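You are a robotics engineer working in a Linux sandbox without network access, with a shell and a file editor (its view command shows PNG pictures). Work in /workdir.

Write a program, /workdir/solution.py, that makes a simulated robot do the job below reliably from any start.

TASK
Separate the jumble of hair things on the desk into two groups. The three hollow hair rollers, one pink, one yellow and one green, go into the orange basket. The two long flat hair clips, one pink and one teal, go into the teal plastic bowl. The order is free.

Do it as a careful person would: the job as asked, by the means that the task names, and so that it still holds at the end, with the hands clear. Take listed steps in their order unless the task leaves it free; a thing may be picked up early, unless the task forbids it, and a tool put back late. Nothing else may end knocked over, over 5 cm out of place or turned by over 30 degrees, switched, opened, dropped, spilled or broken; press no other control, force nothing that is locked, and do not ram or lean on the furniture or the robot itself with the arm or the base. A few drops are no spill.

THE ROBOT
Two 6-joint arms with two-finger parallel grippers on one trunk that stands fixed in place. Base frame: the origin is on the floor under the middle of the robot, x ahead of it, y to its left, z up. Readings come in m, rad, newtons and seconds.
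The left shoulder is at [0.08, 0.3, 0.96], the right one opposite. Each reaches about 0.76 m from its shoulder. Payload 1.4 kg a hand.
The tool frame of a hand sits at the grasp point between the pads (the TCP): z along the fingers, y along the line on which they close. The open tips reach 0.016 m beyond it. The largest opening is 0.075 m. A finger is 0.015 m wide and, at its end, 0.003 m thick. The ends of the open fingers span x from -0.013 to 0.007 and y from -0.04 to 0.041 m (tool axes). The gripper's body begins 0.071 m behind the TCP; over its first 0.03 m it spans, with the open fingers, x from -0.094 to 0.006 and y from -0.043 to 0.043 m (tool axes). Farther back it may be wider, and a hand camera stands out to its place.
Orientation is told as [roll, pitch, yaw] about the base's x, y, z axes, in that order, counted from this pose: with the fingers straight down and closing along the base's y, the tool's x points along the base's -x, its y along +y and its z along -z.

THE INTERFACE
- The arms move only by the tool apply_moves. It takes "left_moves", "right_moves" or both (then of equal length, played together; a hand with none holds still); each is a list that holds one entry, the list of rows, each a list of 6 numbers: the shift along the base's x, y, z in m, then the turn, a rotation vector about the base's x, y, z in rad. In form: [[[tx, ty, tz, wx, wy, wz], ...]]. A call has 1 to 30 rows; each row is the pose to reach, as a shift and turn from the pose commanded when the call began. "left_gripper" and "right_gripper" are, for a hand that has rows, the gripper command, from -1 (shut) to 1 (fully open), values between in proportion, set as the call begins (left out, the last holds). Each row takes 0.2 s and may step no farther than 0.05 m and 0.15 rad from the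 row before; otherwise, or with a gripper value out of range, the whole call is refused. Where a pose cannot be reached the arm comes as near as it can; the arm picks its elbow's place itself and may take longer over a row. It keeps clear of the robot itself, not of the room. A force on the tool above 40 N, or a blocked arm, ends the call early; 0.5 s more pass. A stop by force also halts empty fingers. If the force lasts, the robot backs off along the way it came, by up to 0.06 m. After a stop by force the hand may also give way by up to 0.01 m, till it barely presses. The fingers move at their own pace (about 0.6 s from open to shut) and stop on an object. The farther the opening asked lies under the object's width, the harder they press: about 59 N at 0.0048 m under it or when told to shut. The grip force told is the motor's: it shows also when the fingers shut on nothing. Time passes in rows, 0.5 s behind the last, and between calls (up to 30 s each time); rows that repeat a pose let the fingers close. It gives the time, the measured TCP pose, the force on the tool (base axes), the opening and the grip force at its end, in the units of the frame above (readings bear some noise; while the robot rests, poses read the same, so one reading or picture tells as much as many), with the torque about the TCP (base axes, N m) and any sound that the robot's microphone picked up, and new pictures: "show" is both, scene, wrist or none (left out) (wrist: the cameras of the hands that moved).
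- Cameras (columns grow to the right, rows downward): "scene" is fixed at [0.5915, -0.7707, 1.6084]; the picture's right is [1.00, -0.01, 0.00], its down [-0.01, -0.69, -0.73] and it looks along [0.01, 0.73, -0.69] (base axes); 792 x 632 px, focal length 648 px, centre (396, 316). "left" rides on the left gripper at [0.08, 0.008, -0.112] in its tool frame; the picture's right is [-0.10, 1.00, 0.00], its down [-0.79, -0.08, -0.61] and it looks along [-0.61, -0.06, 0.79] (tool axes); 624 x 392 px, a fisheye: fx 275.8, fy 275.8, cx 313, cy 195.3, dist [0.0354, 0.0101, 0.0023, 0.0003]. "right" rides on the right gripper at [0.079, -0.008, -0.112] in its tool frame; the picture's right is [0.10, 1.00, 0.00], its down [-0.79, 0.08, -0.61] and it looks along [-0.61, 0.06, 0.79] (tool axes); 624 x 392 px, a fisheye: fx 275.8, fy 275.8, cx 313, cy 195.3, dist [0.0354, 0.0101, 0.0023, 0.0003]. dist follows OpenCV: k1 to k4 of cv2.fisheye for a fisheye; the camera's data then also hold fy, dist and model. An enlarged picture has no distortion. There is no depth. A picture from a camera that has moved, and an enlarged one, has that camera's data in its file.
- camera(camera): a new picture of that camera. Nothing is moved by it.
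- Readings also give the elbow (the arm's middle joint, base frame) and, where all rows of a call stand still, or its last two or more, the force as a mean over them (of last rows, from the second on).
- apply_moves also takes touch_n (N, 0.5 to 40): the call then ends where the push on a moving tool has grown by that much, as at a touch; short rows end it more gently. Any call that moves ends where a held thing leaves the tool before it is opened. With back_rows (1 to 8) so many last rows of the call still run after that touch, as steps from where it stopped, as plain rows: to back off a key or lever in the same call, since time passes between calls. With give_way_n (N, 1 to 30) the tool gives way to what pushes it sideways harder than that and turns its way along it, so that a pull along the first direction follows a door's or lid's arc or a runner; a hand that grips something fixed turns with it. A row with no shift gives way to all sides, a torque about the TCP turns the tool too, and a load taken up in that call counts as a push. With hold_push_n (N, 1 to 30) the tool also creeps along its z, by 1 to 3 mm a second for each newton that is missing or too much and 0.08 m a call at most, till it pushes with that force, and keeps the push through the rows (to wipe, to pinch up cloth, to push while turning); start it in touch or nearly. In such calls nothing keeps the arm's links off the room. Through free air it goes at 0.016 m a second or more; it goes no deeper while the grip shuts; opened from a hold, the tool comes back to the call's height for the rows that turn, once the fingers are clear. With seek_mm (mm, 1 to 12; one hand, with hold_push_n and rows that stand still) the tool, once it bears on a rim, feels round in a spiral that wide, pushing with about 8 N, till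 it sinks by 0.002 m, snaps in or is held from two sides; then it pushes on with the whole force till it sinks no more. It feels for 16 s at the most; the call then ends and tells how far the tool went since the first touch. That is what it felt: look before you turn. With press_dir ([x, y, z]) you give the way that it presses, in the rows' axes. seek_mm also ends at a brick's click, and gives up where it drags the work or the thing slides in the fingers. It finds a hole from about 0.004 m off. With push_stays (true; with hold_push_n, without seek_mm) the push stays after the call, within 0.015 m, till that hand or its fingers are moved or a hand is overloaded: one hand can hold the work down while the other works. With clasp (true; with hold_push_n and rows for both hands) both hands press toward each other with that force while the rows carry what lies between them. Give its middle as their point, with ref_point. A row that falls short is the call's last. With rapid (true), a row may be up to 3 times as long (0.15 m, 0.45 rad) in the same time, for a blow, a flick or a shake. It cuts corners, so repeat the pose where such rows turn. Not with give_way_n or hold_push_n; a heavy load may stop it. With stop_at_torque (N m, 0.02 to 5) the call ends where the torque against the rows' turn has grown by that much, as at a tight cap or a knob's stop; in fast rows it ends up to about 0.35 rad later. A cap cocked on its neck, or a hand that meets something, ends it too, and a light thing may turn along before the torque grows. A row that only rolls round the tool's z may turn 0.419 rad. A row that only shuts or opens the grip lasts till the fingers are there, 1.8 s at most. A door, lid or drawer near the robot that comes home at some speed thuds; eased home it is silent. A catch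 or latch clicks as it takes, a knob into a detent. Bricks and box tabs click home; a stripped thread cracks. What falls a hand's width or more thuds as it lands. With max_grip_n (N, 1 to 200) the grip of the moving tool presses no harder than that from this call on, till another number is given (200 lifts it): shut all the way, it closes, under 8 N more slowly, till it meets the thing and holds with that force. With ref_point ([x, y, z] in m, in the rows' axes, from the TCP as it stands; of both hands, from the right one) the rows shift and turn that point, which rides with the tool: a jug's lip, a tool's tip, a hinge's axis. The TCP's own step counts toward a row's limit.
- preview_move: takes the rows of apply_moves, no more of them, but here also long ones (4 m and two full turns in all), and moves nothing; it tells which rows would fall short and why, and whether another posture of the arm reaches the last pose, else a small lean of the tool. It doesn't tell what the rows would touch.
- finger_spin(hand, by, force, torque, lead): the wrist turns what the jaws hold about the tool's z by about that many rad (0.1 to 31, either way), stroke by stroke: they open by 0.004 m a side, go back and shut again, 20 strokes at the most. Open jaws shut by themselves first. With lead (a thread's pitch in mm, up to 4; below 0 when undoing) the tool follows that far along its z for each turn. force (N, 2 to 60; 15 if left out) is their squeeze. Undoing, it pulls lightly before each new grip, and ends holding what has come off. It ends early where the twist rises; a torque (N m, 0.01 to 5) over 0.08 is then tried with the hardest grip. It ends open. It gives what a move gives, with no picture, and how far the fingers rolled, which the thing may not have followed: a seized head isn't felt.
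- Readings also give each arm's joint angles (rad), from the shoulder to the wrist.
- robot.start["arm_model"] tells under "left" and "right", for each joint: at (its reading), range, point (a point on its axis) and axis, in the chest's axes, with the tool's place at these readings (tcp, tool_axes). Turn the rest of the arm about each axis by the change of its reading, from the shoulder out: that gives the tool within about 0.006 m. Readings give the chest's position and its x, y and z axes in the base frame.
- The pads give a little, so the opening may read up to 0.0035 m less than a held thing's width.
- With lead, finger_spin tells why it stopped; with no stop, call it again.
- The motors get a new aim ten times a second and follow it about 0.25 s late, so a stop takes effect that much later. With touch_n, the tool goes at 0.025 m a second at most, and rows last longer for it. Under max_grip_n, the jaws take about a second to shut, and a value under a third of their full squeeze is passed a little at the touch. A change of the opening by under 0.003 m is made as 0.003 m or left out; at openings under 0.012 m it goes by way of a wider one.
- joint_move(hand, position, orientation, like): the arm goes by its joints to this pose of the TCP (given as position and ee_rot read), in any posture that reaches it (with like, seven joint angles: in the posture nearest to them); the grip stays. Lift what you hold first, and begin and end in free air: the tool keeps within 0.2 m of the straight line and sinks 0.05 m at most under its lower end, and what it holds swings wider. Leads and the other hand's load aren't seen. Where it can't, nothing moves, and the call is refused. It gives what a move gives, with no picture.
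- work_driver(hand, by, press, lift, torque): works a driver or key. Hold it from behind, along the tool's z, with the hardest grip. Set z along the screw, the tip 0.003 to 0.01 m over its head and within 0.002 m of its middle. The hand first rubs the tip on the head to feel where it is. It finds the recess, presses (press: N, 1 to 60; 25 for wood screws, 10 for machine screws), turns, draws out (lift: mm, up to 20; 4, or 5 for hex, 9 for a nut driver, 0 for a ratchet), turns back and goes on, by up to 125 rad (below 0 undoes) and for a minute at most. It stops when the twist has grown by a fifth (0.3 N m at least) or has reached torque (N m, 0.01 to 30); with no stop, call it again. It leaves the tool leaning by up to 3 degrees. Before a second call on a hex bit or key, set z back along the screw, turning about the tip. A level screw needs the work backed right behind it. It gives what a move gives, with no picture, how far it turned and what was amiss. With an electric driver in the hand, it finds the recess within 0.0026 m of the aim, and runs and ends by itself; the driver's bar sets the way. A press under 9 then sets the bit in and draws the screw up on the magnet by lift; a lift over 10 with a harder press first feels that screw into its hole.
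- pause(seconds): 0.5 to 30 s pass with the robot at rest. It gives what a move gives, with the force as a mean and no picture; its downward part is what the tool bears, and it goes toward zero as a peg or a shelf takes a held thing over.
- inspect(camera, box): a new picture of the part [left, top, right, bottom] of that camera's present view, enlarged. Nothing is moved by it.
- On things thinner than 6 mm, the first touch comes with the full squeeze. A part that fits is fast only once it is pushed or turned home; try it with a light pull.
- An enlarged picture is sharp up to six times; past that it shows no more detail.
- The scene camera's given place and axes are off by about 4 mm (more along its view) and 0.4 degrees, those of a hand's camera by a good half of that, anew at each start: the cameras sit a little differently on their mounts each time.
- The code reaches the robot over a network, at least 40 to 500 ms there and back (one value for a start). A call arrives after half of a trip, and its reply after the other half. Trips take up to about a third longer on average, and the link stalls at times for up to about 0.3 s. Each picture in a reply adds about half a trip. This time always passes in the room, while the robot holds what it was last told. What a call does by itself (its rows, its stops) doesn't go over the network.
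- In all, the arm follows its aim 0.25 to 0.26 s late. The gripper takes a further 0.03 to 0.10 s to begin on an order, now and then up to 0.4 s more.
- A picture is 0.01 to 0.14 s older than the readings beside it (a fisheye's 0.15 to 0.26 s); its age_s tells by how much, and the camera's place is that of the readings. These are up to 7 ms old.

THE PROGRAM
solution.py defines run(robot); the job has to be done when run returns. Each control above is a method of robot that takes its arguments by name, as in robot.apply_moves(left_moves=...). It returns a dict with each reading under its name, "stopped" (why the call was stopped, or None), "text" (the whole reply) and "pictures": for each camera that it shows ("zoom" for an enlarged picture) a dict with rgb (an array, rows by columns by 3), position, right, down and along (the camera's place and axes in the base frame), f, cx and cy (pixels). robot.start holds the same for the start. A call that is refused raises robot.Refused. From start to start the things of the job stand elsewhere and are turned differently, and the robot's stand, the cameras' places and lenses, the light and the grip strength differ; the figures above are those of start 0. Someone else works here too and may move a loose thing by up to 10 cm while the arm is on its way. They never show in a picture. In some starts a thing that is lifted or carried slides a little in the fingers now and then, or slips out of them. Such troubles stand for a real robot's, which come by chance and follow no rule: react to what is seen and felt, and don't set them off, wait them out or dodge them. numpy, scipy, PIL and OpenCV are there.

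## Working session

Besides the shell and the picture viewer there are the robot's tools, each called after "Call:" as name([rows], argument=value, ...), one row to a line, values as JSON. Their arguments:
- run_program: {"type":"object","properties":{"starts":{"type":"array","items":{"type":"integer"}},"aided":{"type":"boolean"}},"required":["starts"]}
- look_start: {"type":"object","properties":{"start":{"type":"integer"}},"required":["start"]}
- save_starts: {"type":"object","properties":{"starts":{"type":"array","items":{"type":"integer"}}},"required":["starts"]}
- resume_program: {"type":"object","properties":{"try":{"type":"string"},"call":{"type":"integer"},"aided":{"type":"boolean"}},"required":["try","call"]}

Start 0 reads:
t: 0.0
left_position: [0.3937, 0.2996, 0.8889]
left_ee_rot: [0.007, 0.014, -0.01]
left_ft_force: [0.3, 0.3, 0.2]
left_moment: [-0.01, 0.04, -0.04]
left_finger_gap: 0.0749
left_gripper_force: 0.1
left_joint angles: [0.005, 0.463, 0.0, 1.62, 1.073, 1.578, -0.005]
left_elbow: [0.198, 0.2991, 1.196]
right_position: [0.3975, -0.3025, 0.8842]
right_ee_rot: [-0.002, -0.002, -0.002]
right_ft_force: [0.1, -0.9, 0.8]
right_moment: [-0.01, -0.01, 0.04]
right_finger_gap: 0.0749
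right_gripper_force: 0.1
right_joint angles: [-0.005, 0.468, 0.0, 1.628, 1.044, 1.573, -0.005]
right_elbow: [0.199, -0.3009, 1.1961]
chest position: [0.0002, 0.0001, 0.96]
chest axes: [[1.0, 0.0, 0.0], [0.0, 1.0, 0.0], [0.0, 0.0, 1.0]]
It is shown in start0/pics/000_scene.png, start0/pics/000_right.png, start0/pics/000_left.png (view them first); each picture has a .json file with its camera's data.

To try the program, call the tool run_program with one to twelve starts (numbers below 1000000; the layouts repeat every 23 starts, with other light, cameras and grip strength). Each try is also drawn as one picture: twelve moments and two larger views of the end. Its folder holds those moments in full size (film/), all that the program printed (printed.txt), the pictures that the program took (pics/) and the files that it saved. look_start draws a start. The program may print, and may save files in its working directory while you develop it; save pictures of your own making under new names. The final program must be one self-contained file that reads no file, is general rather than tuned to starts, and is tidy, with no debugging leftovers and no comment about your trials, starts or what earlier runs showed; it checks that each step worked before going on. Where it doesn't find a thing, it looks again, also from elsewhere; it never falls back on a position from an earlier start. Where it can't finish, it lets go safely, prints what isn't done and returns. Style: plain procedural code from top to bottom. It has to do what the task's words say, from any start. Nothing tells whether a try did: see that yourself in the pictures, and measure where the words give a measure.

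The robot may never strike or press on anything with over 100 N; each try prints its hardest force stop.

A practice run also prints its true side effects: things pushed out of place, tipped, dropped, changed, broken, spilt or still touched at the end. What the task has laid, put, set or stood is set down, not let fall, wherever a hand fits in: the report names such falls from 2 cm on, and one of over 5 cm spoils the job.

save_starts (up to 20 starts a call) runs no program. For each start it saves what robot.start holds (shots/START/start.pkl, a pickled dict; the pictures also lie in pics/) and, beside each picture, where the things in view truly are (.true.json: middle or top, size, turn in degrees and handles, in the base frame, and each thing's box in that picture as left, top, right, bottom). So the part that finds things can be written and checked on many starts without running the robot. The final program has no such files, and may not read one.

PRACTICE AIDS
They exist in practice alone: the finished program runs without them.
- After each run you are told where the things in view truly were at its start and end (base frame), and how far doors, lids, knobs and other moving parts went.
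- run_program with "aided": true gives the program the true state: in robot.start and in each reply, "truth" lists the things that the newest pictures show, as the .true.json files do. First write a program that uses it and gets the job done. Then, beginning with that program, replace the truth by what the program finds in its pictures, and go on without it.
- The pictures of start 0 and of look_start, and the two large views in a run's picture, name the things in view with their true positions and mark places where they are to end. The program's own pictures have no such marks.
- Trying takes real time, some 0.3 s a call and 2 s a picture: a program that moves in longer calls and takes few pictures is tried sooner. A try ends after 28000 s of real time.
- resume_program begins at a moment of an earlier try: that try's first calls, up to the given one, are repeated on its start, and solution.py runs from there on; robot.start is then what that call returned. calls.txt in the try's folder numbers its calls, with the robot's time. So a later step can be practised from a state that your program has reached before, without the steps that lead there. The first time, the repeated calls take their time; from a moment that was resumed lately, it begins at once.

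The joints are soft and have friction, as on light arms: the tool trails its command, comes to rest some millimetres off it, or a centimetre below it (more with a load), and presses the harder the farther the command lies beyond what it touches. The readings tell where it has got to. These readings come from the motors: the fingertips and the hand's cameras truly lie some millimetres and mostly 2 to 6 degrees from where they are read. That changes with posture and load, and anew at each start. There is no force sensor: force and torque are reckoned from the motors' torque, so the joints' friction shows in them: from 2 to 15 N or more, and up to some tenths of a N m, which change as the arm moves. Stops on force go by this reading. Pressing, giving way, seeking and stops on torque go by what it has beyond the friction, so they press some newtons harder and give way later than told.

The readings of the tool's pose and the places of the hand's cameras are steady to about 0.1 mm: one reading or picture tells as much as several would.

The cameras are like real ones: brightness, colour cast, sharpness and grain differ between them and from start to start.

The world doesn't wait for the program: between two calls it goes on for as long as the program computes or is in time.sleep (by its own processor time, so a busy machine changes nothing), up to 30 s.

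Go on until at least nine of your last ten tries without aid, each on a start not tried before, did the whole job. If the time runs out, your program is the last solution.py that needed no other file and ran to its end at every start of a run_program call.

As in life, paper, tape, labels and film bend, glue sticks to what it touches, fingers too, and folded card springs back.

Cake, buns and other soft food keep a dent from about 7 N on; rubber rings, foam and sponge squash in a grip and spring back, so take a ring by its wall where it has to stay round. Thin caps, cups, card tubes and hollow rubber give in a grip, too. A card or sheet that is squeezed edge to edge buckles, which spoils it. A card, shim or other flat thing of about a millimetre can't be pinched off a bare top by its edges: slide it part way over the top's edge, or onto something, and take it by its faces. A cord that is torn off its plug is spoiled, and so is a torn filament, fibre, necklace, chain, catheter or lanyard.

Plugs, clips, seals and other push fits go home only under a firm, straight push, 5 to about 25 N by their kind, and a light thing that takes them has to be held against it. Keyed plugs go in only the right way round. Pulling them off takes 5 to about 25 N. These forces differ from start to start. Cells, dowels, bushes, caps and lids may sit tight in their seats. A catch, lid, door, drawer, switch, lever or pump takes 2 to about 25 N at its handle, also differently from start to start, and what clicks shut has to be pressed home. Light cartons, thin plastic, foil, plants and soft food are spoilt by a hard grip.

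```bash
cd /workdir; ls -laR . | head -50; for f in start0/pics/*.json; do echo $f; cat $f; echo; done; nproc; python3 -c "import cv2, scipy, numpy; print(cv2.__version__, scipy.__version__, numpy.__version__)"; pip list 2>/dev/null
```

```text
.:
total 16
drwxr-xr-x  4 agent agent 4096 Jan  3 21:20 .
drwxr-xr-x 22 root  root  4096 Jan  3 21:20 ..
drwxr-xr-x  2 agent agent 4096 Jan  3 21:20 pics
drwxr-xr-x  3 agent agent 4096 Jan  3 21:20 start0

./pics:
total 8
drwxr-xr-x 2 agent agent 4096 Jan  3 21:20 .
drwxr-xr-x 4 agent agent 4096 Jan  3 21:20 ..

./start0:
total 12
drwxr-xr-x 3 agent agent 4096 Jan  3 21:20 .
drwxr-xr-x 4 agent agent 4096 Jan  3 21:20 ..
drwxr-xr-x 2 agent agent 4096 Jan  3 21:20 pics

./start0/pics:
total 1552
drwxr-xr-x 2 agent agent   4096 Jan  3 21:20 .
drwxr-xr-x 3 agent agent   4096 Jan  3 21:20 ..
-rw-r--r-- 1 agent agent    270 Jan  1  1970 000_left.json
-rw-r--r-- 1 agent agent 393412 Jan  1  1970 000_left.png
-rw-r--r-- 1 agent agent    274 Jan  1  1970 000_right.json
-rw-r--r-- 1 agent agent 395007 Jan  1  1970 000_right.png
-rw-r--r-- 1 agent agent    196 Jan  1  1970 000_scene.json
-rw-r--r-- 1 agent agent 773573 Jan  1  1970 000_scene.png
start0/pics/000_left.json
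{"position": [0.3159, 0.3072, 1.0028], "right": [0.1067, 0.9943, 0.0057], "down": [0.7951, -0.0888, 0.5999], "along": [0.597, -0.0594, -0.8], "f": 275.8, "cx": 313.0, "cy": 195.3, "fy": 275.8, "dist": [0.0354, 0.0101, 0.0023, 0.0003], "model": "fisheye", "age_s": 0.234}
start0/pics/000_right.json
{"position": [0.3188, -0.3095, 0.9981], "right": [-0.0977, 0.9952, -0.0014], "down": [0.7861, 0.078, 0.6132], "along": [0.6104, 0.0588, -0.7899], "f": 275.8, "cx": 313.0, "cy": 195.3, "fy": 275.8, "dist": [0.0354, 0.0101, 0.0023, 0.0003], "model": "fisheye", "age_s": 0.236}
start0/pics/000_scene.json
{"position": [0.5915, -0.7707, 1.6084], "right": [0.9999, -0.0138, 0.0], "down": [-0.0095, -0.6877, -0.726], "along": [0.01, 0.7259, -0.6877], "f": 648.2, "cx": 396.0, "cy": 316.0, "age_s": 0.129}
2
4.12.0 1.16.1 2.3.5
```

View /workdir/start0/pics/000_scene.png

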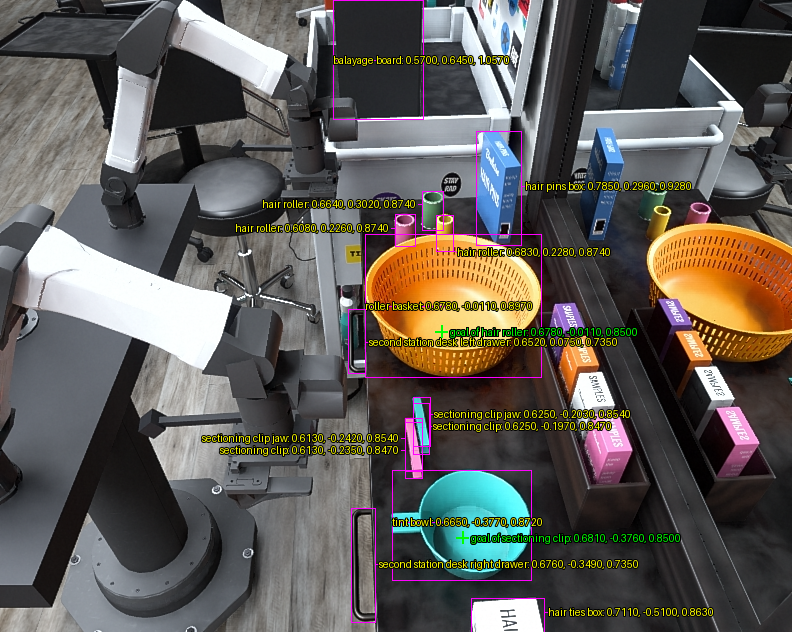

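View /workdir/start0/pics/000_right.png

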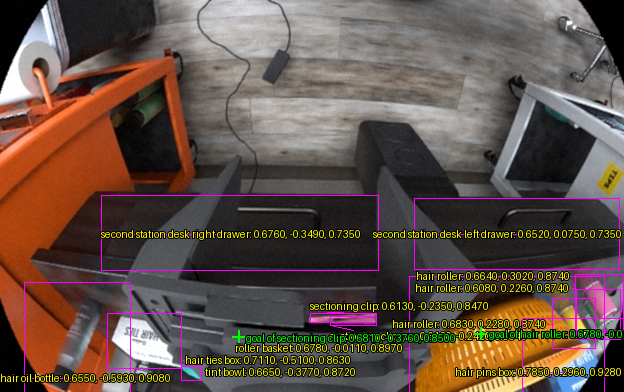

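View /workdir/start0/pics/000_left.png

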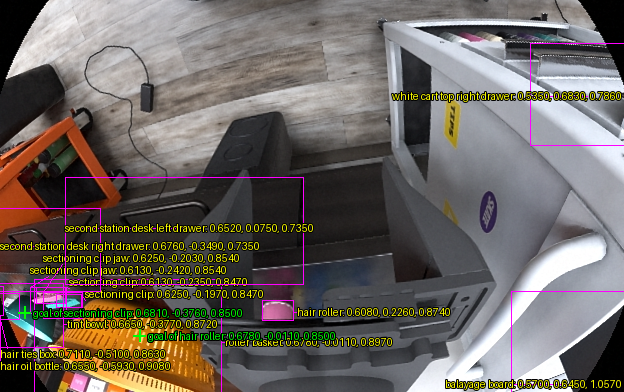

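Call:
save_starts(starts=[0,1,2,3,4,5,6,7,8,9,10,11,12,13,14,15,16,17,18,19])

```text
shots/0: start.pkl, pics/000_scene.true.json, pics/000_right.true.json, pics/000_left.true.json
shots/1: start.pkl, pics/000_scene.true.json, pics/000_right.true.json, pics/000_left.true.json
shots/2: start.pkl, pics/000_scene.true.json, pics/000_right.true.json, pics/000_left.true.json
shots/3: start.pkl, pics/000_scene.true.json, pics/000_right.true.json, pics/000_left.true.json
shots/4: start.pkl, pics/000_scene.true.json, pics/000_right.true.json, pics/000_left.true.json
shots/5: start.pkl, pics/000_scene.true.json, pics/000_right.true.json, pics/000_left.true.json
shots/6: start.pkl, pics/000_scene.true.json, pics/000_right.true.json, pics/000_left.true.json
shots/7: start.pkl, pics/000_scene.true.json, pics/000_right.true.json, pics/000_left.true.json
shots/8: start.pkl, pics/000_scene.true.json, pics/000_right.true.json, pics/000_left.true.json
shots/9: start.pkl, pics/000_scene.true.json, pics/000_right.true.json, pics/000_left.true.json
shots/10: start.pkl, pics/000_scene.true.json, pics/000_right.true.json, pics/000_left.true.json
shots/11: start.pkl, pics/000_scene.true.json, pics/000_right.true.json, pics/000_left.true.json
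shots/12: start.pkl, pics/000_scene.true.json, pics/000_right.true.json, pics/000_left.true.json
shots/13: start.pkl, pics/000_scene.true.json, pics/000_right.true.json, pics/000_left.true.json
shots/14: start.pkl, pics/000_scene.true.json, pics/000_right.true.json, pics/000_left.true.json
shots/15: start.pkl, pics/000_scene.true.json, pics/000_right.true.json, pics/000_left.true.json
shots/16: start.pkl, pics/000_scene.true.json, pics/000_right.true.json, pics/000_left.true.json
shots/17: start.pkl, pics/000_scene.true.json, pics/000_right.true.json, pics/000_left.true.json
shots/18: start.pkl, pics/000_scene.true.json, pics/000_right.true.json, pics/000_left.true.json
shots/19: start.pkl, pics/000_scene.true.json, pics/000_right.true.json, pics/000_left.true.json
```

```bash
cd /workdir; ls -R shots/0; cat shots/0/pics/000_scene.true.json; echo; python3 -c "
import pickle
d=pickle.load(open('shots/0/start.pkl','rb'))
for k,v in d.items():
    if k=='pictures':
        for c,p in v.items(): print(c,{a:(b if a!='rgb' else b.shape) for a,b in p.items()})
    else: print(k,repr(v))
"
```

```text
shots/0:
pics
start.pkl

shots/0/pics:
000_left.json
000_left.png
000_left.true.json
000_right.json
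000_right.png
000_right.true.json
000_scene.json
000_scene.png
000_scene.true.json
{"time_s": 0.0, "things": [{"name": "hair roller", "centre": [0.608, 0.226, 0.874], "size": [0.036, 0.036, 0.063], "yaw": -90.0, "tilt": 0, "foot_top_z": [0.843, 0.906], "box": [395, 214, 415, 246]}, {"name": "roller basket", "centre": [0.678, -0.011, 0.897], "size": [0.27, 0.263, 0.107], "yaw": -87.0, "tilt": 0, "foot_top_z": [0.843, 0.95], "box": [365, 234, 541, 377]}, {"name": "hair roller", "centre": [0.664, 0.302, 0.874], "size": [0.04, 0.04, 0.063], "yaw": 70.0, "tilt": 0, "foot_top_z": [0.843, 0.906], "box": [422, 191, 443, 230]}, {"name": "hair roller", "centre": [0.683, 0.228, 0.874], "size": [0.03, 0.03, 0.063], "yaw": 99.0, "tilt": 0, "foot_top_z": [0.843, 0.906], "box": [436, 215, 453, 251]}, {"name": "sectioning clip", "centre": [0.613, -0.235, 0.847], "size": [0.1, 0.013, 0.009], "yaw": -84.0, "tilt": 0, "foot_top_z": [0.843, 0.852], "box": [405, 422, 422, 478]}, {"name": "tint bowl", "centre": [0.665, -0.377, 0.872], "size": [0.164, 0.129, 0.059], "yaw": -178.0, "tilt": 0, "foot_top_z": [0.843, 0.902], "box": [392, 470, 531, 580]}, {"name": "sectioning clip", "centre": [0.625, -0.197, 0.847], "size": [0.1, 0.013, 0.009], "yaw": -85.0, "tilt": 0, "foot_top_z": [0.843, 0.852], "box": [413, 403, 429, 454]}, {"name": "sectioning clip jaw", "centre": [0.613, -0.242, 0.854], "moves": "turns", "axis": [1.0, 0.1, 0.0], "pivot": [0.615, -0.255, 0.849], "now": -0.0, "shut_open": [0.0, 24.0], "box": [405, 418, 422, 471]}, {"name": "sectioning clip jaw", "centre": [0.625, -0.203, 0.854], "moves": "turns", "axis": [1.0, 0.09, 0.0], "pivot": [0.627, -0.216, 0.849], "now": -0.0, "shut_open": [0.0, 24.0], "box": [413, 397, 430, 446]}, {"name": "second station desk right drawer", "centre": [0.676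, -0.349, 0.735], "handles": [[0.532, -0.357, 0.751]], "moves": "slides", "axis": [-1.0, -0.06, 0.0], "now": 0.0, "shut_open": [0.0, 0.25], "box": [351, 508, 375, 622]}, {"name": "second station desk left drawer", "centre": [0.652, 0.075, 0.735], "handles": [[0.508, 0.067, 0.751]], "moves": "slides", "axis": [-1.0, -0.06, 0.0], "now": 0.0, "shut_open": [0.0, 0.25], "box": [348, 309, 365, 373]}, {"name": "hair ties box", "centre": [0.711, -0.51, 0.863], "size": [0.09, 0.07, 0.04], "yaw": -87.0, "tilt": 0, "foot_top_z": [0.843, 0.883], "box": [471, 598, 544, 632]}, {"name": "balayage board", "centre": [0.57, 0.645, 1.057], "size": [0.2, 0.12, 0.36], "yaw": -25.0, "tilt": 0, "foot_top_z": [0.877, 1.237], "box": [333, 0, 423, 119]}, {"name": "hair oil bottle", "centre": [0.655, -0.593, 0.908], "size": [0.032, 0.032, 0.13], "yaw": -87.0, "tilt": 0, "foot_top_z": [0.843, 0.973]}, {"name": "hair pins box", "centre": [0.785, 0.296, 0.928], "size": [0.13, 0.03, 0.17], "yaw": -79.0, "tilt": 0, "foot_top_z": [0.843, 1.013], "box": [476, 131, 521, 245]}, {"name": "white cart top right drawer", "centre": [0.535, 0.683, 0.786], "handles": [[0.356, 0.673, 0.851]], "moves": "slides", "axis": [-1.0, -0.06, 0.0], "now": 0.0, "shut_open": [0.0, 0.304]}]}
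stopped None
text 't: 0.0\nleft_position: [0.3937, 0.2996, 0.8889]\nleft_ee_rot: [0.007, 0.014, -0.01]\nleft_ft_force: [0.3, 0.3, 0.2]\nleft_moment: [-0.01, 0.04, -0.04]\nleft_finger_gap: 0.0749\nleft_gripper_force: 0.1\nleft_joint angles: [0.005, 0.463, 0.0, 1.62, 1.073, 1.578, -0.005]\nleft_elbow: [0.198, 0.2991, 1.196]\nright_position: [0.3975, -0.3025, 0.8842]\nright_ee_rot: [-0.002, -0.002, -0.002]\nright_ft_force: [0.1, -0.9, 0.8]\nright_moment: [-0.01, -0.01, 0.04]\nright_finger_gap: 0.0749\nright_gripper_force: 0.1\nright_joint angles: [-0.005, 0.468, 0.0, 1.628, 1.044, 1.573, -0.005]\nright_elbow: [0.199, -0.3009, 1.1961]\nchest position: [0.0002, 0.0001, 0.96]\nchest axes: [[1.0, 0.0, 0.0], [0.0, 1.0, 0.0], [0.0, 0.0, 1.0]]'
t 0.0
left_position [0.3937, 0.2996, 0.8889]
left_ee_rot [0.007, 0.014, -0.01]
left_ft_force [0.3, 0.3, 0.2]
left_moment [-0.01, 0.04, -0.04]
left_finger_gap 0.0749
left_gripper_force 0.1
left_joint angles [0.005, 0.463, 0.0, 1.62, 1.073, 1.578, -0.005]
left_elbow [0.198, 0.2991, 1.196]
right_position [0.3975, -0.3025, 0.8842]
right_ee_rot [-0.002, -0.002, -0.002]
right_ft_force [0.1, -0.9, 0.8]
right_moment [-0.01, -0.01, 0.04]
right_finger_gap 0.0749
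right_gripper_force 0.1
right_joint angles [-0.005, 0.468, 0.0, 1.628, 1.044, 1.573, -0.005]
right_elbow [0.199, -0.3009, 1.1961]
chest position [0.0002, 0.0001, 0.96]
chest axes [[1.0, 0.0, 0.0], [0.0, 1.0, 0.0], [0.0, 0.0, 1.0]]
scene {'position': array([ 0.5915, -0.7707,  1.6084]), 'right': array([ 0.9999, -0.0138,  0.    ]), 'down': array([-0.0095, -0.6877, -0.726 ]), 'along': array([ 0.01  ,  0.7259, -0.6877]), 'f': 648.2, 'cx': 396.0, 'cy': 316.0, 'age_s': 0.129, 'rgb': (632, 792, 3)}
right {'position': array([ 0.3188, -0.3095,  0.9981]), 'right': array([-0.0977,  0.9952, -0.0014]), 'down': array([0.7861, 0.078 , 0.6132]), 'along': array([ 0.6104,  0.0588, -0.7899]), 'f': 275.8, 'cx': 313.0, 'cy': 195.3, 'fy': 275.8, 'dist': array([0.0354, 0.0101, 0.0023, 0.0003]), 'model': 'fisheye', 'age_s': 0.236, 'rgb': (392, 624, 3)}
left {'position': array([0.3159, 0.3072, 1.0028]), 'right': array([0.1067, 0.9943, 0.0057]), 'down': array([ 0.7951, -0.0888,  0.5999]), 'along': array([ 0.597 , -0.0594, -0.8   ]), 'f': 275.8, 'cx': 313.0, 'cy': 195.3, 'fy': 275.8, 'dist': array([0.0354, 0.0101, 0.0023, 0.0003]), 'model': 'fisheye', 'age_s': 0.234, 'rgb': (392, 624, 3)}
arm_model {'left': {'at': [0.00524, 0.46321, 0.0, 1.61914, 1.07285, 1.57778, -0.00506], 'range': [[-2.58309, 3.01942], [-1.53589, 2.05949], [0.0, 0.0], [0.03491, 3.05433], [-1.53589, 1.53589], [0.03491, 3.10669], [-2.05949, 2.05949]], 'point': [[0.06, 0.3, -0.0409], [0.08, 0.2999, 0.0], [0.08, 0.2999, 0.0], [0.1979, 0.2992, 0.2362], [0.441, 0.298, 0.1686], [0.4794, 0.2978, 0.094], [0.4395, 0.2982, 0.0593]], 'axis': [[0.0, 0.0, -1.0], [0.0053, 1.0, 0.0], [0.0, 0.0, 0.0], [0.0053, 1.0, 0.0], [0.0053, 1.0, 0.0], [0.9999, -0.0053, -0.0137], [0.0136, -0.0071, 0.9999]], 'slides': [False, False, False, False, False, False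, False], 'tcp': [0.3937, 0.2996, -0.0711], 'tool_axes': [[-0.9999, 0.0103, 0.0137], [0.0104, 0.9999, 0.007], [-0.0136, 0.0071, -0.9999]]}, 'right': {'at': [-0.00593, 0.46722, 0.0, 1.62892, 1.04301, 1.57237, -0.00506], 'range': [[-2.58309, 3.01942], [-1.53589, 2.05949], [0.0, 0.0], [0.03491, 3.05433], [-1.53589, 1.53589], [0.03491, 3.10669], [-2.05949, 2.05949]], 'point': [[0.06, -0.3, -0.0409], [0.08, -0.3001, 0.0], [0.08, -0.3001, 0.0], [0.1989, -0.3008, 0.2357], [0.441, -0.3022, 0.1647], [0.4806, -0.3025, 0.0908], [0.4412, -0.3023, 0.0554]], 'axis': [[0.0, 0.0, 1.0], [0.0059, 1.0, 0.0], [0.0, 0.0, 0.0], [0.0059, 1.0, 0.0], [0.0059, 1.0, 0.0], [-1.0, 0.0059, -0.0025], [0.0025, -0.0016, -1.0]], 'slides': [False, False, False, False, False, False, False], 'tcp': [0.3975, -0.3025, -0.0757], 'tool_axes': [[-1.0, 0.0009, -0.0025], [0.0009, 1.0, -0.0016], [0.0025, -0.0016, -1.0]]}}
```

Call:
save_starts(starts=[20,21,22,23,24,25,26,27,28,29,30,31,32,33,34,35,36,37,38,39])

```text
shots/20: start.pkl, pics/000_scene.true.json, pics/000_right.true.json, pics/000_left.true.json
shots/21: start.pkl, pics/000_scene.true.json, pics/000_right.true.json, pics/000_left.true.json
shots/22: start.pkl, pics/000_scene.true.json, pics/000_right.true.json, pics/000_left.true.json
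shots/23: start.pkl, pics/000_scene.true.json, pics/000_right.true.json, pics/000_left.true.json
shots/24: start.pkl, pics/000_scene.true.json, pics/000_right.true.json, pics/000_left.true.json
shots/25: start.pkl, pics/000_scene.true.json, pics/000_right.true.json, pics/000_left.true.json
shots/26: start.pkl, pics/000_scene.true.json, pics/000_right.true.json, pics/000_left.true.json
shots/27: start.pkl, pics/000_scene.true.json, pics/000_right.true.json, pics/000_left.true.json
shots/28: start.pkl, pics/000_scene.true.json, pics/000_right.true.json, pics/000_left.true.json
shots/29: start.pkl, pics/000_scene.true.json, pics/000_right.true.json, pics/000_left.true.json
shots/30: start.pkl, pics/000_scene.true.json, pics/000_right.true.json, pics/000_left.true.json
shots/31: start.pkl, pics/000_scene.true.json, pics/000_right.true.json, pics/000_left.true.json
shots/32: start.pkl, pics/000_scene.true.json, pics/000_right.true.json, pics/000_left.true.json
shots/33: start.pkl, pics/000_scene.true.json, pics/000_right.true.json, pics/000_left.true.json
shots/34: start.pkl, pics/000_scene.true.json, pics/000_right.true.json, pics/000_left.true.json
shots/35: start.pkl, pics/000_scene.true.json, pics/000_right.true.json, pics/000_left.true.json
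shots/36: start.pkl, pics/000_scene.true.json, pics/000_right.true.json, pics/000_left.true.json
shots/37: start.pkl, pics/000_scene.true.json, pics/000_right.true.json, pics/000_left.true.json
shots/38: start.pkl, pics/000_scene.true.json, pics/000_right.true.json, pics/000_left.true.json
shots/39: start.pkl, pics/000_scene.true.json, pics/000_right.true.json, pics/000_left.true.json
```

```bash
cd /workdir; mkdir -p dev; cat > dev/mont.py <<'E'
import sys,cv2,numpy as np
def mont(files,out,cols=3,scale=1.0,crop=None):
    ims=[]
    for f in files:
        im=cv2.imread(f) if isinstance(f,str) else f.copy()
        if crop: im=im[crop[1]:crop[3],crop[0]:crop[2]]
        im=cv2.resize(im,None,fx=scale,fy=scale,interpolation=cv2.INTER_AREA if scale<1 else cv2.INTER_CUBIC)
        if isinstance(f,str): cv2.putText(im,f[-32:],(3,14),0,0.45,(0,255,255),1)
        ims.append(im)
    h=max(i.shape[0] for i in ims);w=max(i.shape[1] for i in ims)
    rows=(len(ims)+cols-1)//cols
    M=np.zeros((rows*h,cols*w,3),np.uint8)
    for k,i in enumerate(ims): M[k//cols*h:k//cols*h+i.shape[0],k%cols*w:k%cols*w+i.shape[1]]=i
    cv2.imwrite(out,M)
if __name__=='__main__':
    mont(sys.argv[4:],sys.argv[1],int(sys.argv[2]),float(sys.argv[3]))
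E
python3 dev/mont.py dev/m1.png 3 0.8 shots/{1,2,3,4,5,6}/pics/000_scene.png
python3 - <<'E'
import json
for s in range(20):
    T={}
    seen=set()
    out=[]
    for c in ['scene','left','right']:
        for t in json.load(open(f'shots/{s}/pics/000_{c}.true.json'))['things']:
            k=(t['name'],tuple(t['centre']))
            if k in seen or 'size' not in t: continue
            seen.add(k); out.append(t)
    print('--',s, json.load(open(f'shots/{s}/pics/000_scene.json'))['position'])
    for t in sorted(out,key=lambda t:t['name']):
        if t['name'] in('hair roller','roller basket','sectioning clip','tint bowl'): print('  ',t['name'][-6:],t['centre'],t['size'],t['yaw'],t['tilt'],t['foot_top_z'][0])
E
```

```text
-- 0 [0.5915, -0.7707, 1.6084]
   roller [0.608, 0.226, 0.874] [0.036, 0.036, 0.063] -90.0 0 0.843
   roller [0.664, 0.302, 0.874] [0.04, 0.04, 0.063] 70.0 0 0.843
   roller [0.683, 0.228, 0.874] [0.03, 0.03, 0.063] 99.0 0 0.843
   basket [0.678, -0.011, 0.897] [0.27, 0.263, 0.107] -87.0 0 0.843
   g clip [0.613, -0.235, 0.847] [0.1, 0.013, 0.009] -84.0 0 0.843
   g clip [0.625, -0.197, 0.847] [0.1, 0.013, 0.009] -85.0 0 0.843
   t bowl [0.665, -0.377, 0.872] [0.164, 0.129, 0.059] -178.0 0 0.843
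-- 1 [0.337, 0.5983, 1.8375]
   roller [0.51, 0.267, 0.874] [0.036, 0.036, 0.063] 165.0 0 0.843
   roller [0.574, 0.267, 0.874] [0.04, 0.04, 0.063] 131.0 0 0.843
   roller [0.644, 0.248, 0.874] [0.03, 0.03, 0.063] 93.0 0 0.843
   basket [0.609, -0.011, 0.897] [0.27, 0.263, 0.107] -95.0 0 0.843
   g clip [0.513, -0.224, 0.847] [0.1, 0.013, 0.009] -93.0 0 0.843
   g clip [0.53, -0.187, 0.847] [0.1, 0.013, 0.009] -93.0 0 0.843
   t bowl [0.597, -0.348, 0.872] [0.164, 0.129, 0.059] -96.0 0 0.843
-- 2 [0.678, 0.5545, 1.7506]
   roller [0.635, 0.155, 0.874] [0.036, 0.036, 0.063] 160.0 0 0.843
   roller [0.506, 0.237, 0.874] [0.04, 0.04, 0.063] -168.0 0 0.843
   roller [0.506, 0.377, 0.874] [0.03, 0.03, 0.063] -156.0 0 0.843
   basket [0.589, -0.016, 0.897] [0.27, 0.263, 0.107] -92.0 0 0.843
   g clip [0.504, -0.233, 0.847] [0.1, 0.013, 0.009] -90.0 0 0.843
   g clip [0.519, -0.196, 0.847] [0.1, 0.013, 0.009] -90.0 0 0.843
   t bowl [0.531, -0.37, 0.872] [0.164, 0.129, 0.059] -92.0 0 0.843
-- 3 [0.6621, 0.5408, 1.7776]
   roller [0.61, 0.164, 0.874] [0.036, 0.036, 0.063] 175.0 0 0.843
   roller [0.584, 0.26, 0.874] [0.04, 0.04, 0.063] -168.0 0 0.843
   roller [0.513, 0.373, 0.874] [0.03, 0.03, 0.063] -114.0 0 0.843
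   basket [0.604, -0.009, 0.897] [0.27, 0.263, 0.107] -88.0 0 0.843
   g clip [0.534, -0.231, 0.847] [0.1, 0.013, 0.009] -86.0 0 0.843
   g clip [0.547, -0.193, 0.847] [0.1, 0.013, 0.009] -86.0 0 0.843
   t bowl [0.571, -0.366, 0.872] [0.164, 0.129, 0.059] -88.0 0 0.843
-- 4 [0.4866, -0.546, 1.8552]
   roller [0.481, 0.305, 0.874] [0.036, 0.036, 0.063] -86.0 0 0.843
   roller [0.57, 0.394, 0.874] [0.04, 0.04, 0.063] 165.0 0 0.843
   roller [0.652, 0.365, 0.874] [0.03, 0.03, 0.063] -129.0 0 0.843
   basket [0.622, 0.04, 0.897] [0.27, 0.263, 0.107] -87.0 0 0.843
   g clip [0.557, -0.184, 0.847] [0.1, 0.013, 0.009] -85.0 0 0.843
   g clip [0.569, -0.145, 0.847] [0.1, 0.013, 0.009] -85.0 0 0.843
   t bowl [0.596, -0.318, 0.872] [0.164, 0.129, 0.059] -87.0 0 0.843
-- 5 [0.5715, -0.822, 1.5585]
   roller [0.524, 0.174, 0.874] [0.036, 0.036, 0.063] -111.0 0 0.843
   roller [0.489, 0.244, 0.874] [0.04, 0.04, 0.063] -32.0 0 0.843
   roller [0.56, 0.262, 0.874] [0.03, 0.03, 0.063] 37.0 0 0.843
   basket [0.619, -0.03, 0.897] [0.27, 0.263, 0.107] -86.0 0 0.843
   g clip [0.558, -0.255, 0.847] [0.1, 0.013, 0.009] -83.0 0 0.843
   g clip [0.569, -0.216, 0.847] [0.1, 0.013, 0.009] -84.0 0 0.843
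   t bowl [0.6, -0.388, 0.872] [0.164, 0.129, 0.059] -86.0 0 0.843
-- 6 [0.6044, -0.6243, 1.7937]
   roller [0.555, 0.122, 0.874] [0.036, 0.036, 0.063] -64.0 0 0.843
   roller [0.649, 0.127, 0.874] [0.04, 0.04, 0.063] -78.0 0 0.843
   roller [0.71, 0.276, 0.874] [0.03, 0.03, 0.063] 92.0 0 0.843
   basket [0.635, -0.072, 0.897] [0.27, 0.263, 0.107] -95.0 0 0.843
   g clip [0.541, -0.286, 0.847] [0.1, 0.013, 0.009] -92.0 0 0.843
   g clip [0.558, -0.249, 0.847] [0.1, 0.013, 0.009] -93.0 0 0.843
   t bowl [0.562, -0.424, 0.872] [0.164, 0.129, 0.059] -95.0 0 0.843
-- 7 [0.662, 0.4209, 1.7872]
   roller [0.642, 0.117, 0.874] [0.036, 0.036, 0.063] -103.0 0 0.843
   roller [0.507, 0.259, 0.874] [0.04, 0.04, 0.063] 155.0 0 0.843
   roller [0.62, 0.288, 0.874] [0.03, 0.03, 0.063] 7.0 0 0.843
   basket [0.594, -0.08, 0.897] [0.27, 0.263, 0.107] -93.0 0 0.843
   g clip [0.505, -0.295, 0.847] [0.1, 0.013, 0.009] -91.0 0 0.843
   g clip [0.521, -0.258, 0.847] [0.1, 0.013, 0.009] -91.0 0 0.843
   t bowl [0.529, -0.433, 0.872] [0.164, 0.129, 0.059] -93.0 0 0.843
-- 8 [0.7694, -0.6263, 1.6919]
   roller [0.497, 0.221, 0.874] [0.036, 0.036, 0.063] 32.0 0 0.843
   roller [0.481, 0.366, 0.874] [0.04, 0.04, 0.063] -67.0 0 0.843
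   roller [0.475, 0.28, 0.874] [0.03, 0.03, 0.063] -139.0 0 0.843
   basket [0.614, 0.012, 0.897] [0.27, 0.263, 0.107] -83.0 0 0.843
   g clip [0.564, -0.216, 0.847] [0.1, 0.013, 0.009] -81.0 0 0.843
   g clip [0.573, -0.176, 0.847] [0.1, 0.013, 0.009] -81.0 0 0.843
   t bowl [0.612, -0.35, 0.872] [0.164, 0.129, 0.059] -174.0 0 0.843
-- 9 [0.3233, -1.3406, 2.1628]
   roller [0.576, 0.161, 0.874] [0.036, 0.036, 0.063] -139.0 0 0.843
   roller [0.538, 0.292, 0.874] [0.04, 0.04, 0.063] -151.0 0 0.843
   roller [0.648, 0.106, 0.874] [0.03, 0.03, 0.063] -19.0 0 0.843
   basket [0.59, -0.085, 0.897] [0.27, 0.263, 0.107] -94.0 0 0.843
   g clip [0.498, -0.299, 0.847] [0.1, 0.013, 0.009] -92.0 0 0.843
   g clip [0.514, -0.262, 0.847] [0.1, 0.013, 0.009] -92.0 0 0.843
   t bowl [0.507, -0.449, 0.872] [0.164, 0.129, 0.059] -179.0 0 0.843
-- 10 [0.5627, -0.8062, 1.6648]
   roller [0.503, 0.274, 0.874] [0.036, 0.036, 0.063] 177.0 0 0.843
   roller [0.561, 0.331, 0.874] [0.04, 0.04, 0.063] 142.0 0 0.843
   roller [0.648, 0.201, 0.874] [0.03, 0.03, 0.063] 54.0 0 0.843
   basket [0.607, -0.042, 0.897] [0.27, 0.263, 0.107] -94.0 0 0.843
   g clip [0.516, -0.257, 0.847] [0.1, 0.013, 0.009] -91.0 0 0.843
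   g clip [0.532, -0.22, 0.847] [0.1, 0.013, 0.009] -92.0 0 0.843
   t bowl [0.54, -0.394, 0.872] [0.164, 0.129, 0.059] -94.0 0 0.843
-- 11 [0.4031, -1.1977, 2.2923]
   roller [0.553, 0.134, 0.874] [0.036, 0.036, 0.063] -100.0 0 0.843
   roller [0.498, 0.241, 0.874] [0.04, 0.04, 0.063] -78.0 0 0.843
   roller [0.668, 0.304, 0.874] [0.03, 0.03, 0.063] -17.0 0 0.843
   basket [0.584, -0.063, 0.897] [0.27, 0.263, 0.107] -94.0 0 0.843
   g clip [0.492, -0.278, 0.847] [0.1, 0.013, 0.009] -92.0 0 0.843
   g clip [0.509, -0.241, 0.847] [0.1, 0.013, 0.009] -92.0 0 0.843
   t bowl [0.515, -0.415, 0.872] [0.164, 0.129, 0.059] -94.0 0 0.843
-- 12 [0.5692, 0.4738, 1.7651]
   roller [0.575, 0.153, 0.874] [0.036, 0.036, 0.063] -61.0 0 0.843
   roller [0.561, 0.296, 0.874] [0.04, 0.04, 0.063] 126.0 0 0.843
   roller [0.658, 0.213, 0.874] [0.03, 0.03, 0.063] 133.0 0 0.843
   basket [0.6, -0.021, 0.897] [0.27, 0.263, 0.107] -90.0 0 0.843
   g clip [0.523, -0.241, 0.847] [0.1, 0.013, 0.009] -88.0 0 0.843
   g clip [0.537, -0.203, 0.847] [0.1, 0.013, 0.009] -88.0 0 0.843
   t bowl [0.554, -0.377, 0.872] [0.164, 0.129, 0.059] -90.0 0 0.843
-- 13 [0.1703, 0.6233, 1.7736]
   roller [0.509, 0.309, 0.874] [0.036, 0.036, 0.063] 132.0 0 0.843
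   roller [0.584, 0.201, 0.874] [0.04, 0.04, 0.063] 171.0 0 0.843
   roller [0.674, 0.186, 0.874] [0.03, 0.03, 0.063] -130.0 0 0.843
   basket [0.598, 0.003, 0.897] [0.27, 0.263, 0.107] -95.0 0 0.843
   g clip [0.501, -0.209, 0.847] [0.1, 0.013, 0.009] -93.0 0 0.843
   g clip [0.518, -0.172, 0.847] [0.1, 0.013, 0.009] -93.0 0 0.843
   t bowl [0.599, -0.306, 0.872] [0.164, 0.129, 0.059] -98.0 0 0.843
-- 14 [0.638, -0.7728, 1.6479]
   roller [0.556, 0.123, 0.874] [0.036, 0.036, 0.063] -178.0 0 0.843
   roller [0.67, 0.12, 0.874] [0.04, 0.04, 0.063] 135.0 0 0.843
   roller [0.573, 0.328, 0.874] [0.03, 0.03, 0.063] -166.0 0 0.843
   basket [0.634, -0.058, 0.897] [0.27, 0.263, 0.107] -96.0 0 0.843
   g clip [0.533, -0.268, 0.847] [0.1, 0.013, 0.009] -94.0 0 0.843
   g clip [0.551, -0.232, 0.847] [0.1, 0.013, 0.009] -94.0 0 0.843
   t bowl [0.52, -0.423, 0.872] [0.164, 0.129, 0.059] -5.0 0 0.843
-- 15 [0.1204, 0.7303, 1.9476]
   roller [0.652, 0.159, 0.874] [0.036, 0.036, 0.063] -156.0 0 0.843
   roller [0.635, 0.332, 0.874] [0.04, 0.04, 0.063] 33.0 0 0.843
   roller [0.742, 0.321, 0.874] [0.03, 0.03, 0.063] -4.0 0 0.843
   basket [0.655, -0.022, 0.897] [0.27, 0.263, 0.107] -95.0 0 0.843
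   g clip [0.561, -0.235, 0.847] [0.1, 0.013, 0.009] -92.0 0 0.843
   g clip [0.578, -0.199, 0.847] [0.1, 0.013, 0.009] -92.0 0 0.843
   t bowl [0.582, -0.373, 0.872] [0.164, 0.129, 0.059] -95.0 0 0.843
-- 16 [0.3575, 0.6543, 1.5316]
   roller [0.623, 0.226, 0.874] [0.036, 0.036, 0.063] -97.0 0 0.843
   roller [0.682, 0.275, 0.874] [0.04, 0.04, 0.063] -87.0 0 0.843
   roller [0.687, 0.2, 0.874] [0.03, 0.03, 0.063] 128.0 0 0.843
   basket [0.641, 0.031, 0.897] [0.27, 0.263, 0.107] -94.0 0 0.843
   g clip [0.549, -0.183, 0.847] [0.1, 0.013, 0.009] -92.0 0 0.843
   g clip [0.566, -0.146, 0.847] [0.1, 0.013, 0.009] -92.0 0 0.843
   t bowl [0.571, -0.321, 0.872] [0.164, 0.129, 0.059] -94.0 0 0.843
-- 17 [0.1605, 0.6224, 1.6042]
   roller [0.616, 0.281, 0.874] [0.036, 0.036, 0.063] -154.0 0 0.843
   roller [0.509, 0.284, 0.874] [0.04, 0.04, 0.063] -122.0 0 0.843
   roller [0.523, 0.356, 0.874] [0.03, 0.03, 0.063] 35.0 0 0.843
   basket [0.604, -0.004, 0.897] [0.27, 0.263, 0.107] -95.0 0 0.843
   g clip [0.507, -0.216, 0.847] [0.1, 0.013, 0.009] -93.0 0 0.843
   g clip [0.525, -0.18, 0.847] [0.1, 0.013, 0.009] -93.0 0 0.843
   t bowl [0.527, -0.355, 0.872] [0.164, 0.129, 0.059] -95.0 0 0.843
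-- 18 [0.5254, -0.8669, 2.0749]
   roller [0.605, 0.105, 0.874] [0.036, 0.036, 0.063] -135.0 0 0.843
   roller [0.521, 0.207, 0.874] [0.04, 0.04, 0.063] 145.0 0 0.843
   roller [0.663, 0.221, 0.874] [0.03, 0.03, 0.063] 69.0 0 0.843
   basket [0.603, -0.086, 0.897] [0.27, 0.263, 0.107] -94.0 0 0.843
   g clip [0.509, -0.3, 0.847] [0.1, 0.013, 0.009] -92.0 0 0.843
   g clip [0.526, -0.263, 0.847] [0.1, 0.013, 0.009] -92.0 0 0.843
   t bowl [0.531, -0.438, 0.872] [0.164, 0.129, 0.059] -94.0 0 0.843
-- 19 [0.728, -0.8406, 1.9082]
   roller [0.606, 0.299, 0.874] [0.036, 0.036, 0.063] -116.0 0 0.843
   roller [0.521, 0.266, 0.874] [0.04, 0.04, 0.063] -100.0 0 0.843
   roller [0.543, 0.481, 0.874] [0.03, 0.03, 0.063] 49.0 0 0.843
   basket [0.581, 0.094, 0.897] [0.27, 0.263, 0.107] -86.0 0 0.843
   g clip [0.52, -0.131, 0.847] [0.1, 0.013, 0.009] -84.0 0 0.843
   g clip [0.531, -0.093, 0.847] [0.1, 0.013, 0.009] -84.0 0 0.843
   t bowl [0.561, -0.265, 0.872] [0.164, 0.129, 0.059] -86.0 0 0.843
```

View /workdir/dev/m1.png

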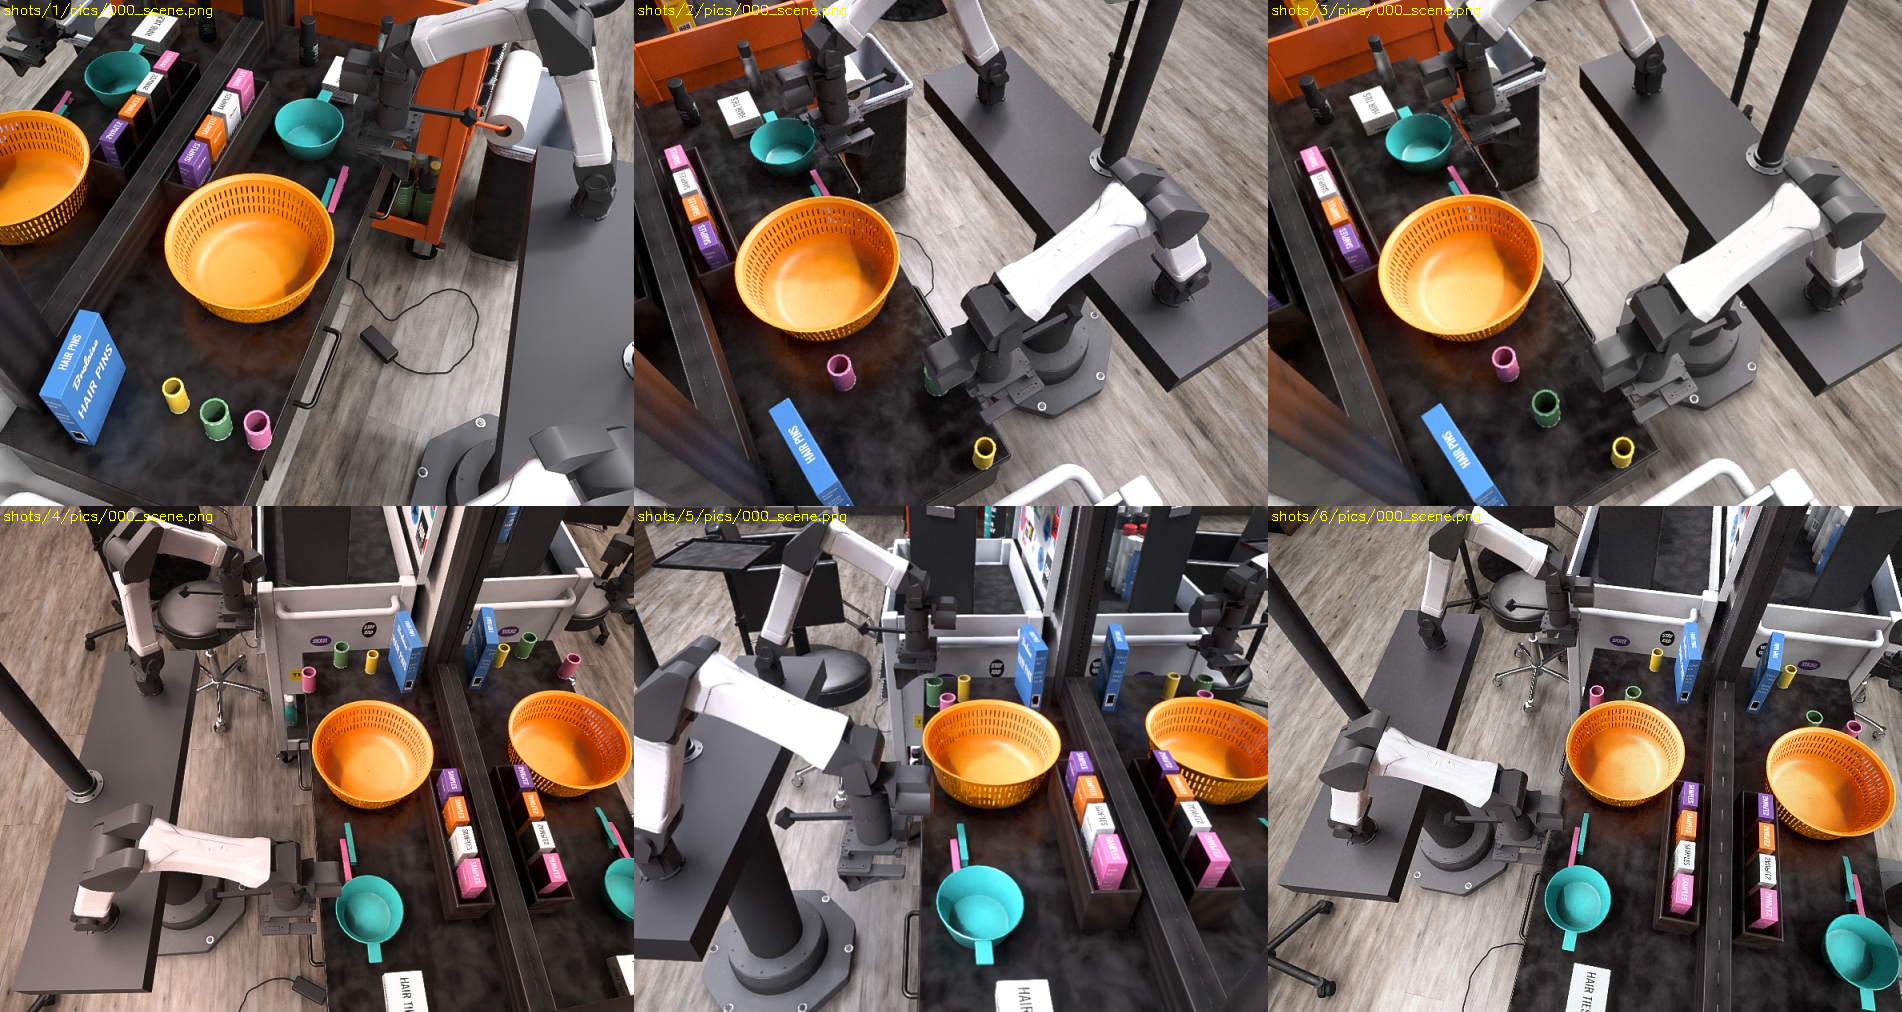

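```bash
cd /workdir; python3 dev/mont.py dev/m1.png 4 0.6 shots/{7,8,9,10,11,12,13,14,15,16,17,18,19,20,21,22}/pics/000_scene.png
python3 - <<'E'
import json,numpy as np,pickle
for s in range(40):
    seen=set(); out=[]
    for c in ['scene','left','right']:
        for t in json.load(open(f'shots/{s}/pics/000_{c}.true.json'))['things']:
            k=(t['name'],tuple(t['centre']))
            if k in seen: continue
            seen.add(k); out.append(t)
    g=lambda n:[t for t in out if t['name']==n]
    dr=(g('second station desk left drawer'))[0]
    a=-np.array(dr['axis'][:2]); a/=np.linalg.norm(a); b=np.array([-a[1],a[0]])
    o=np.array(dr['centre'][:2])
    f=lambda t:'(%.3f %.3f)'%((np.array(t['centre'][:2])-o)@a,(np.array(t['centre'][:2])-o)@b)
    print(s,o,'%.0f'%np.degrees(np.arctan2(a[1],a[0])),'B',f(g('roller basket')[0]),'bowl',[f(t) for t in g('tint bowl')],'C',*[f(t) for t in g('sectioning clip')],'R',*[f(t) for t in g('hair roller')],'pins',*[f(t) for t in g('hair pins box')], g('roller basket')[0]['foot_top_z'][0])
E
```

```text
0 [0.652 0.075] 3 B (0.021 -0.087) bowl ['(-0.014 -0.452)'] C (-0.057 -0.307) (-0.043 -0.270) R (-0.035 0.153) (0.026 0.226) (0.040 0.151) pins (0.146 0.213) 0.843Traceback (most recent call last):
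  File "<stdin>", line 10, in <module>
IndexError: list index out of range
```

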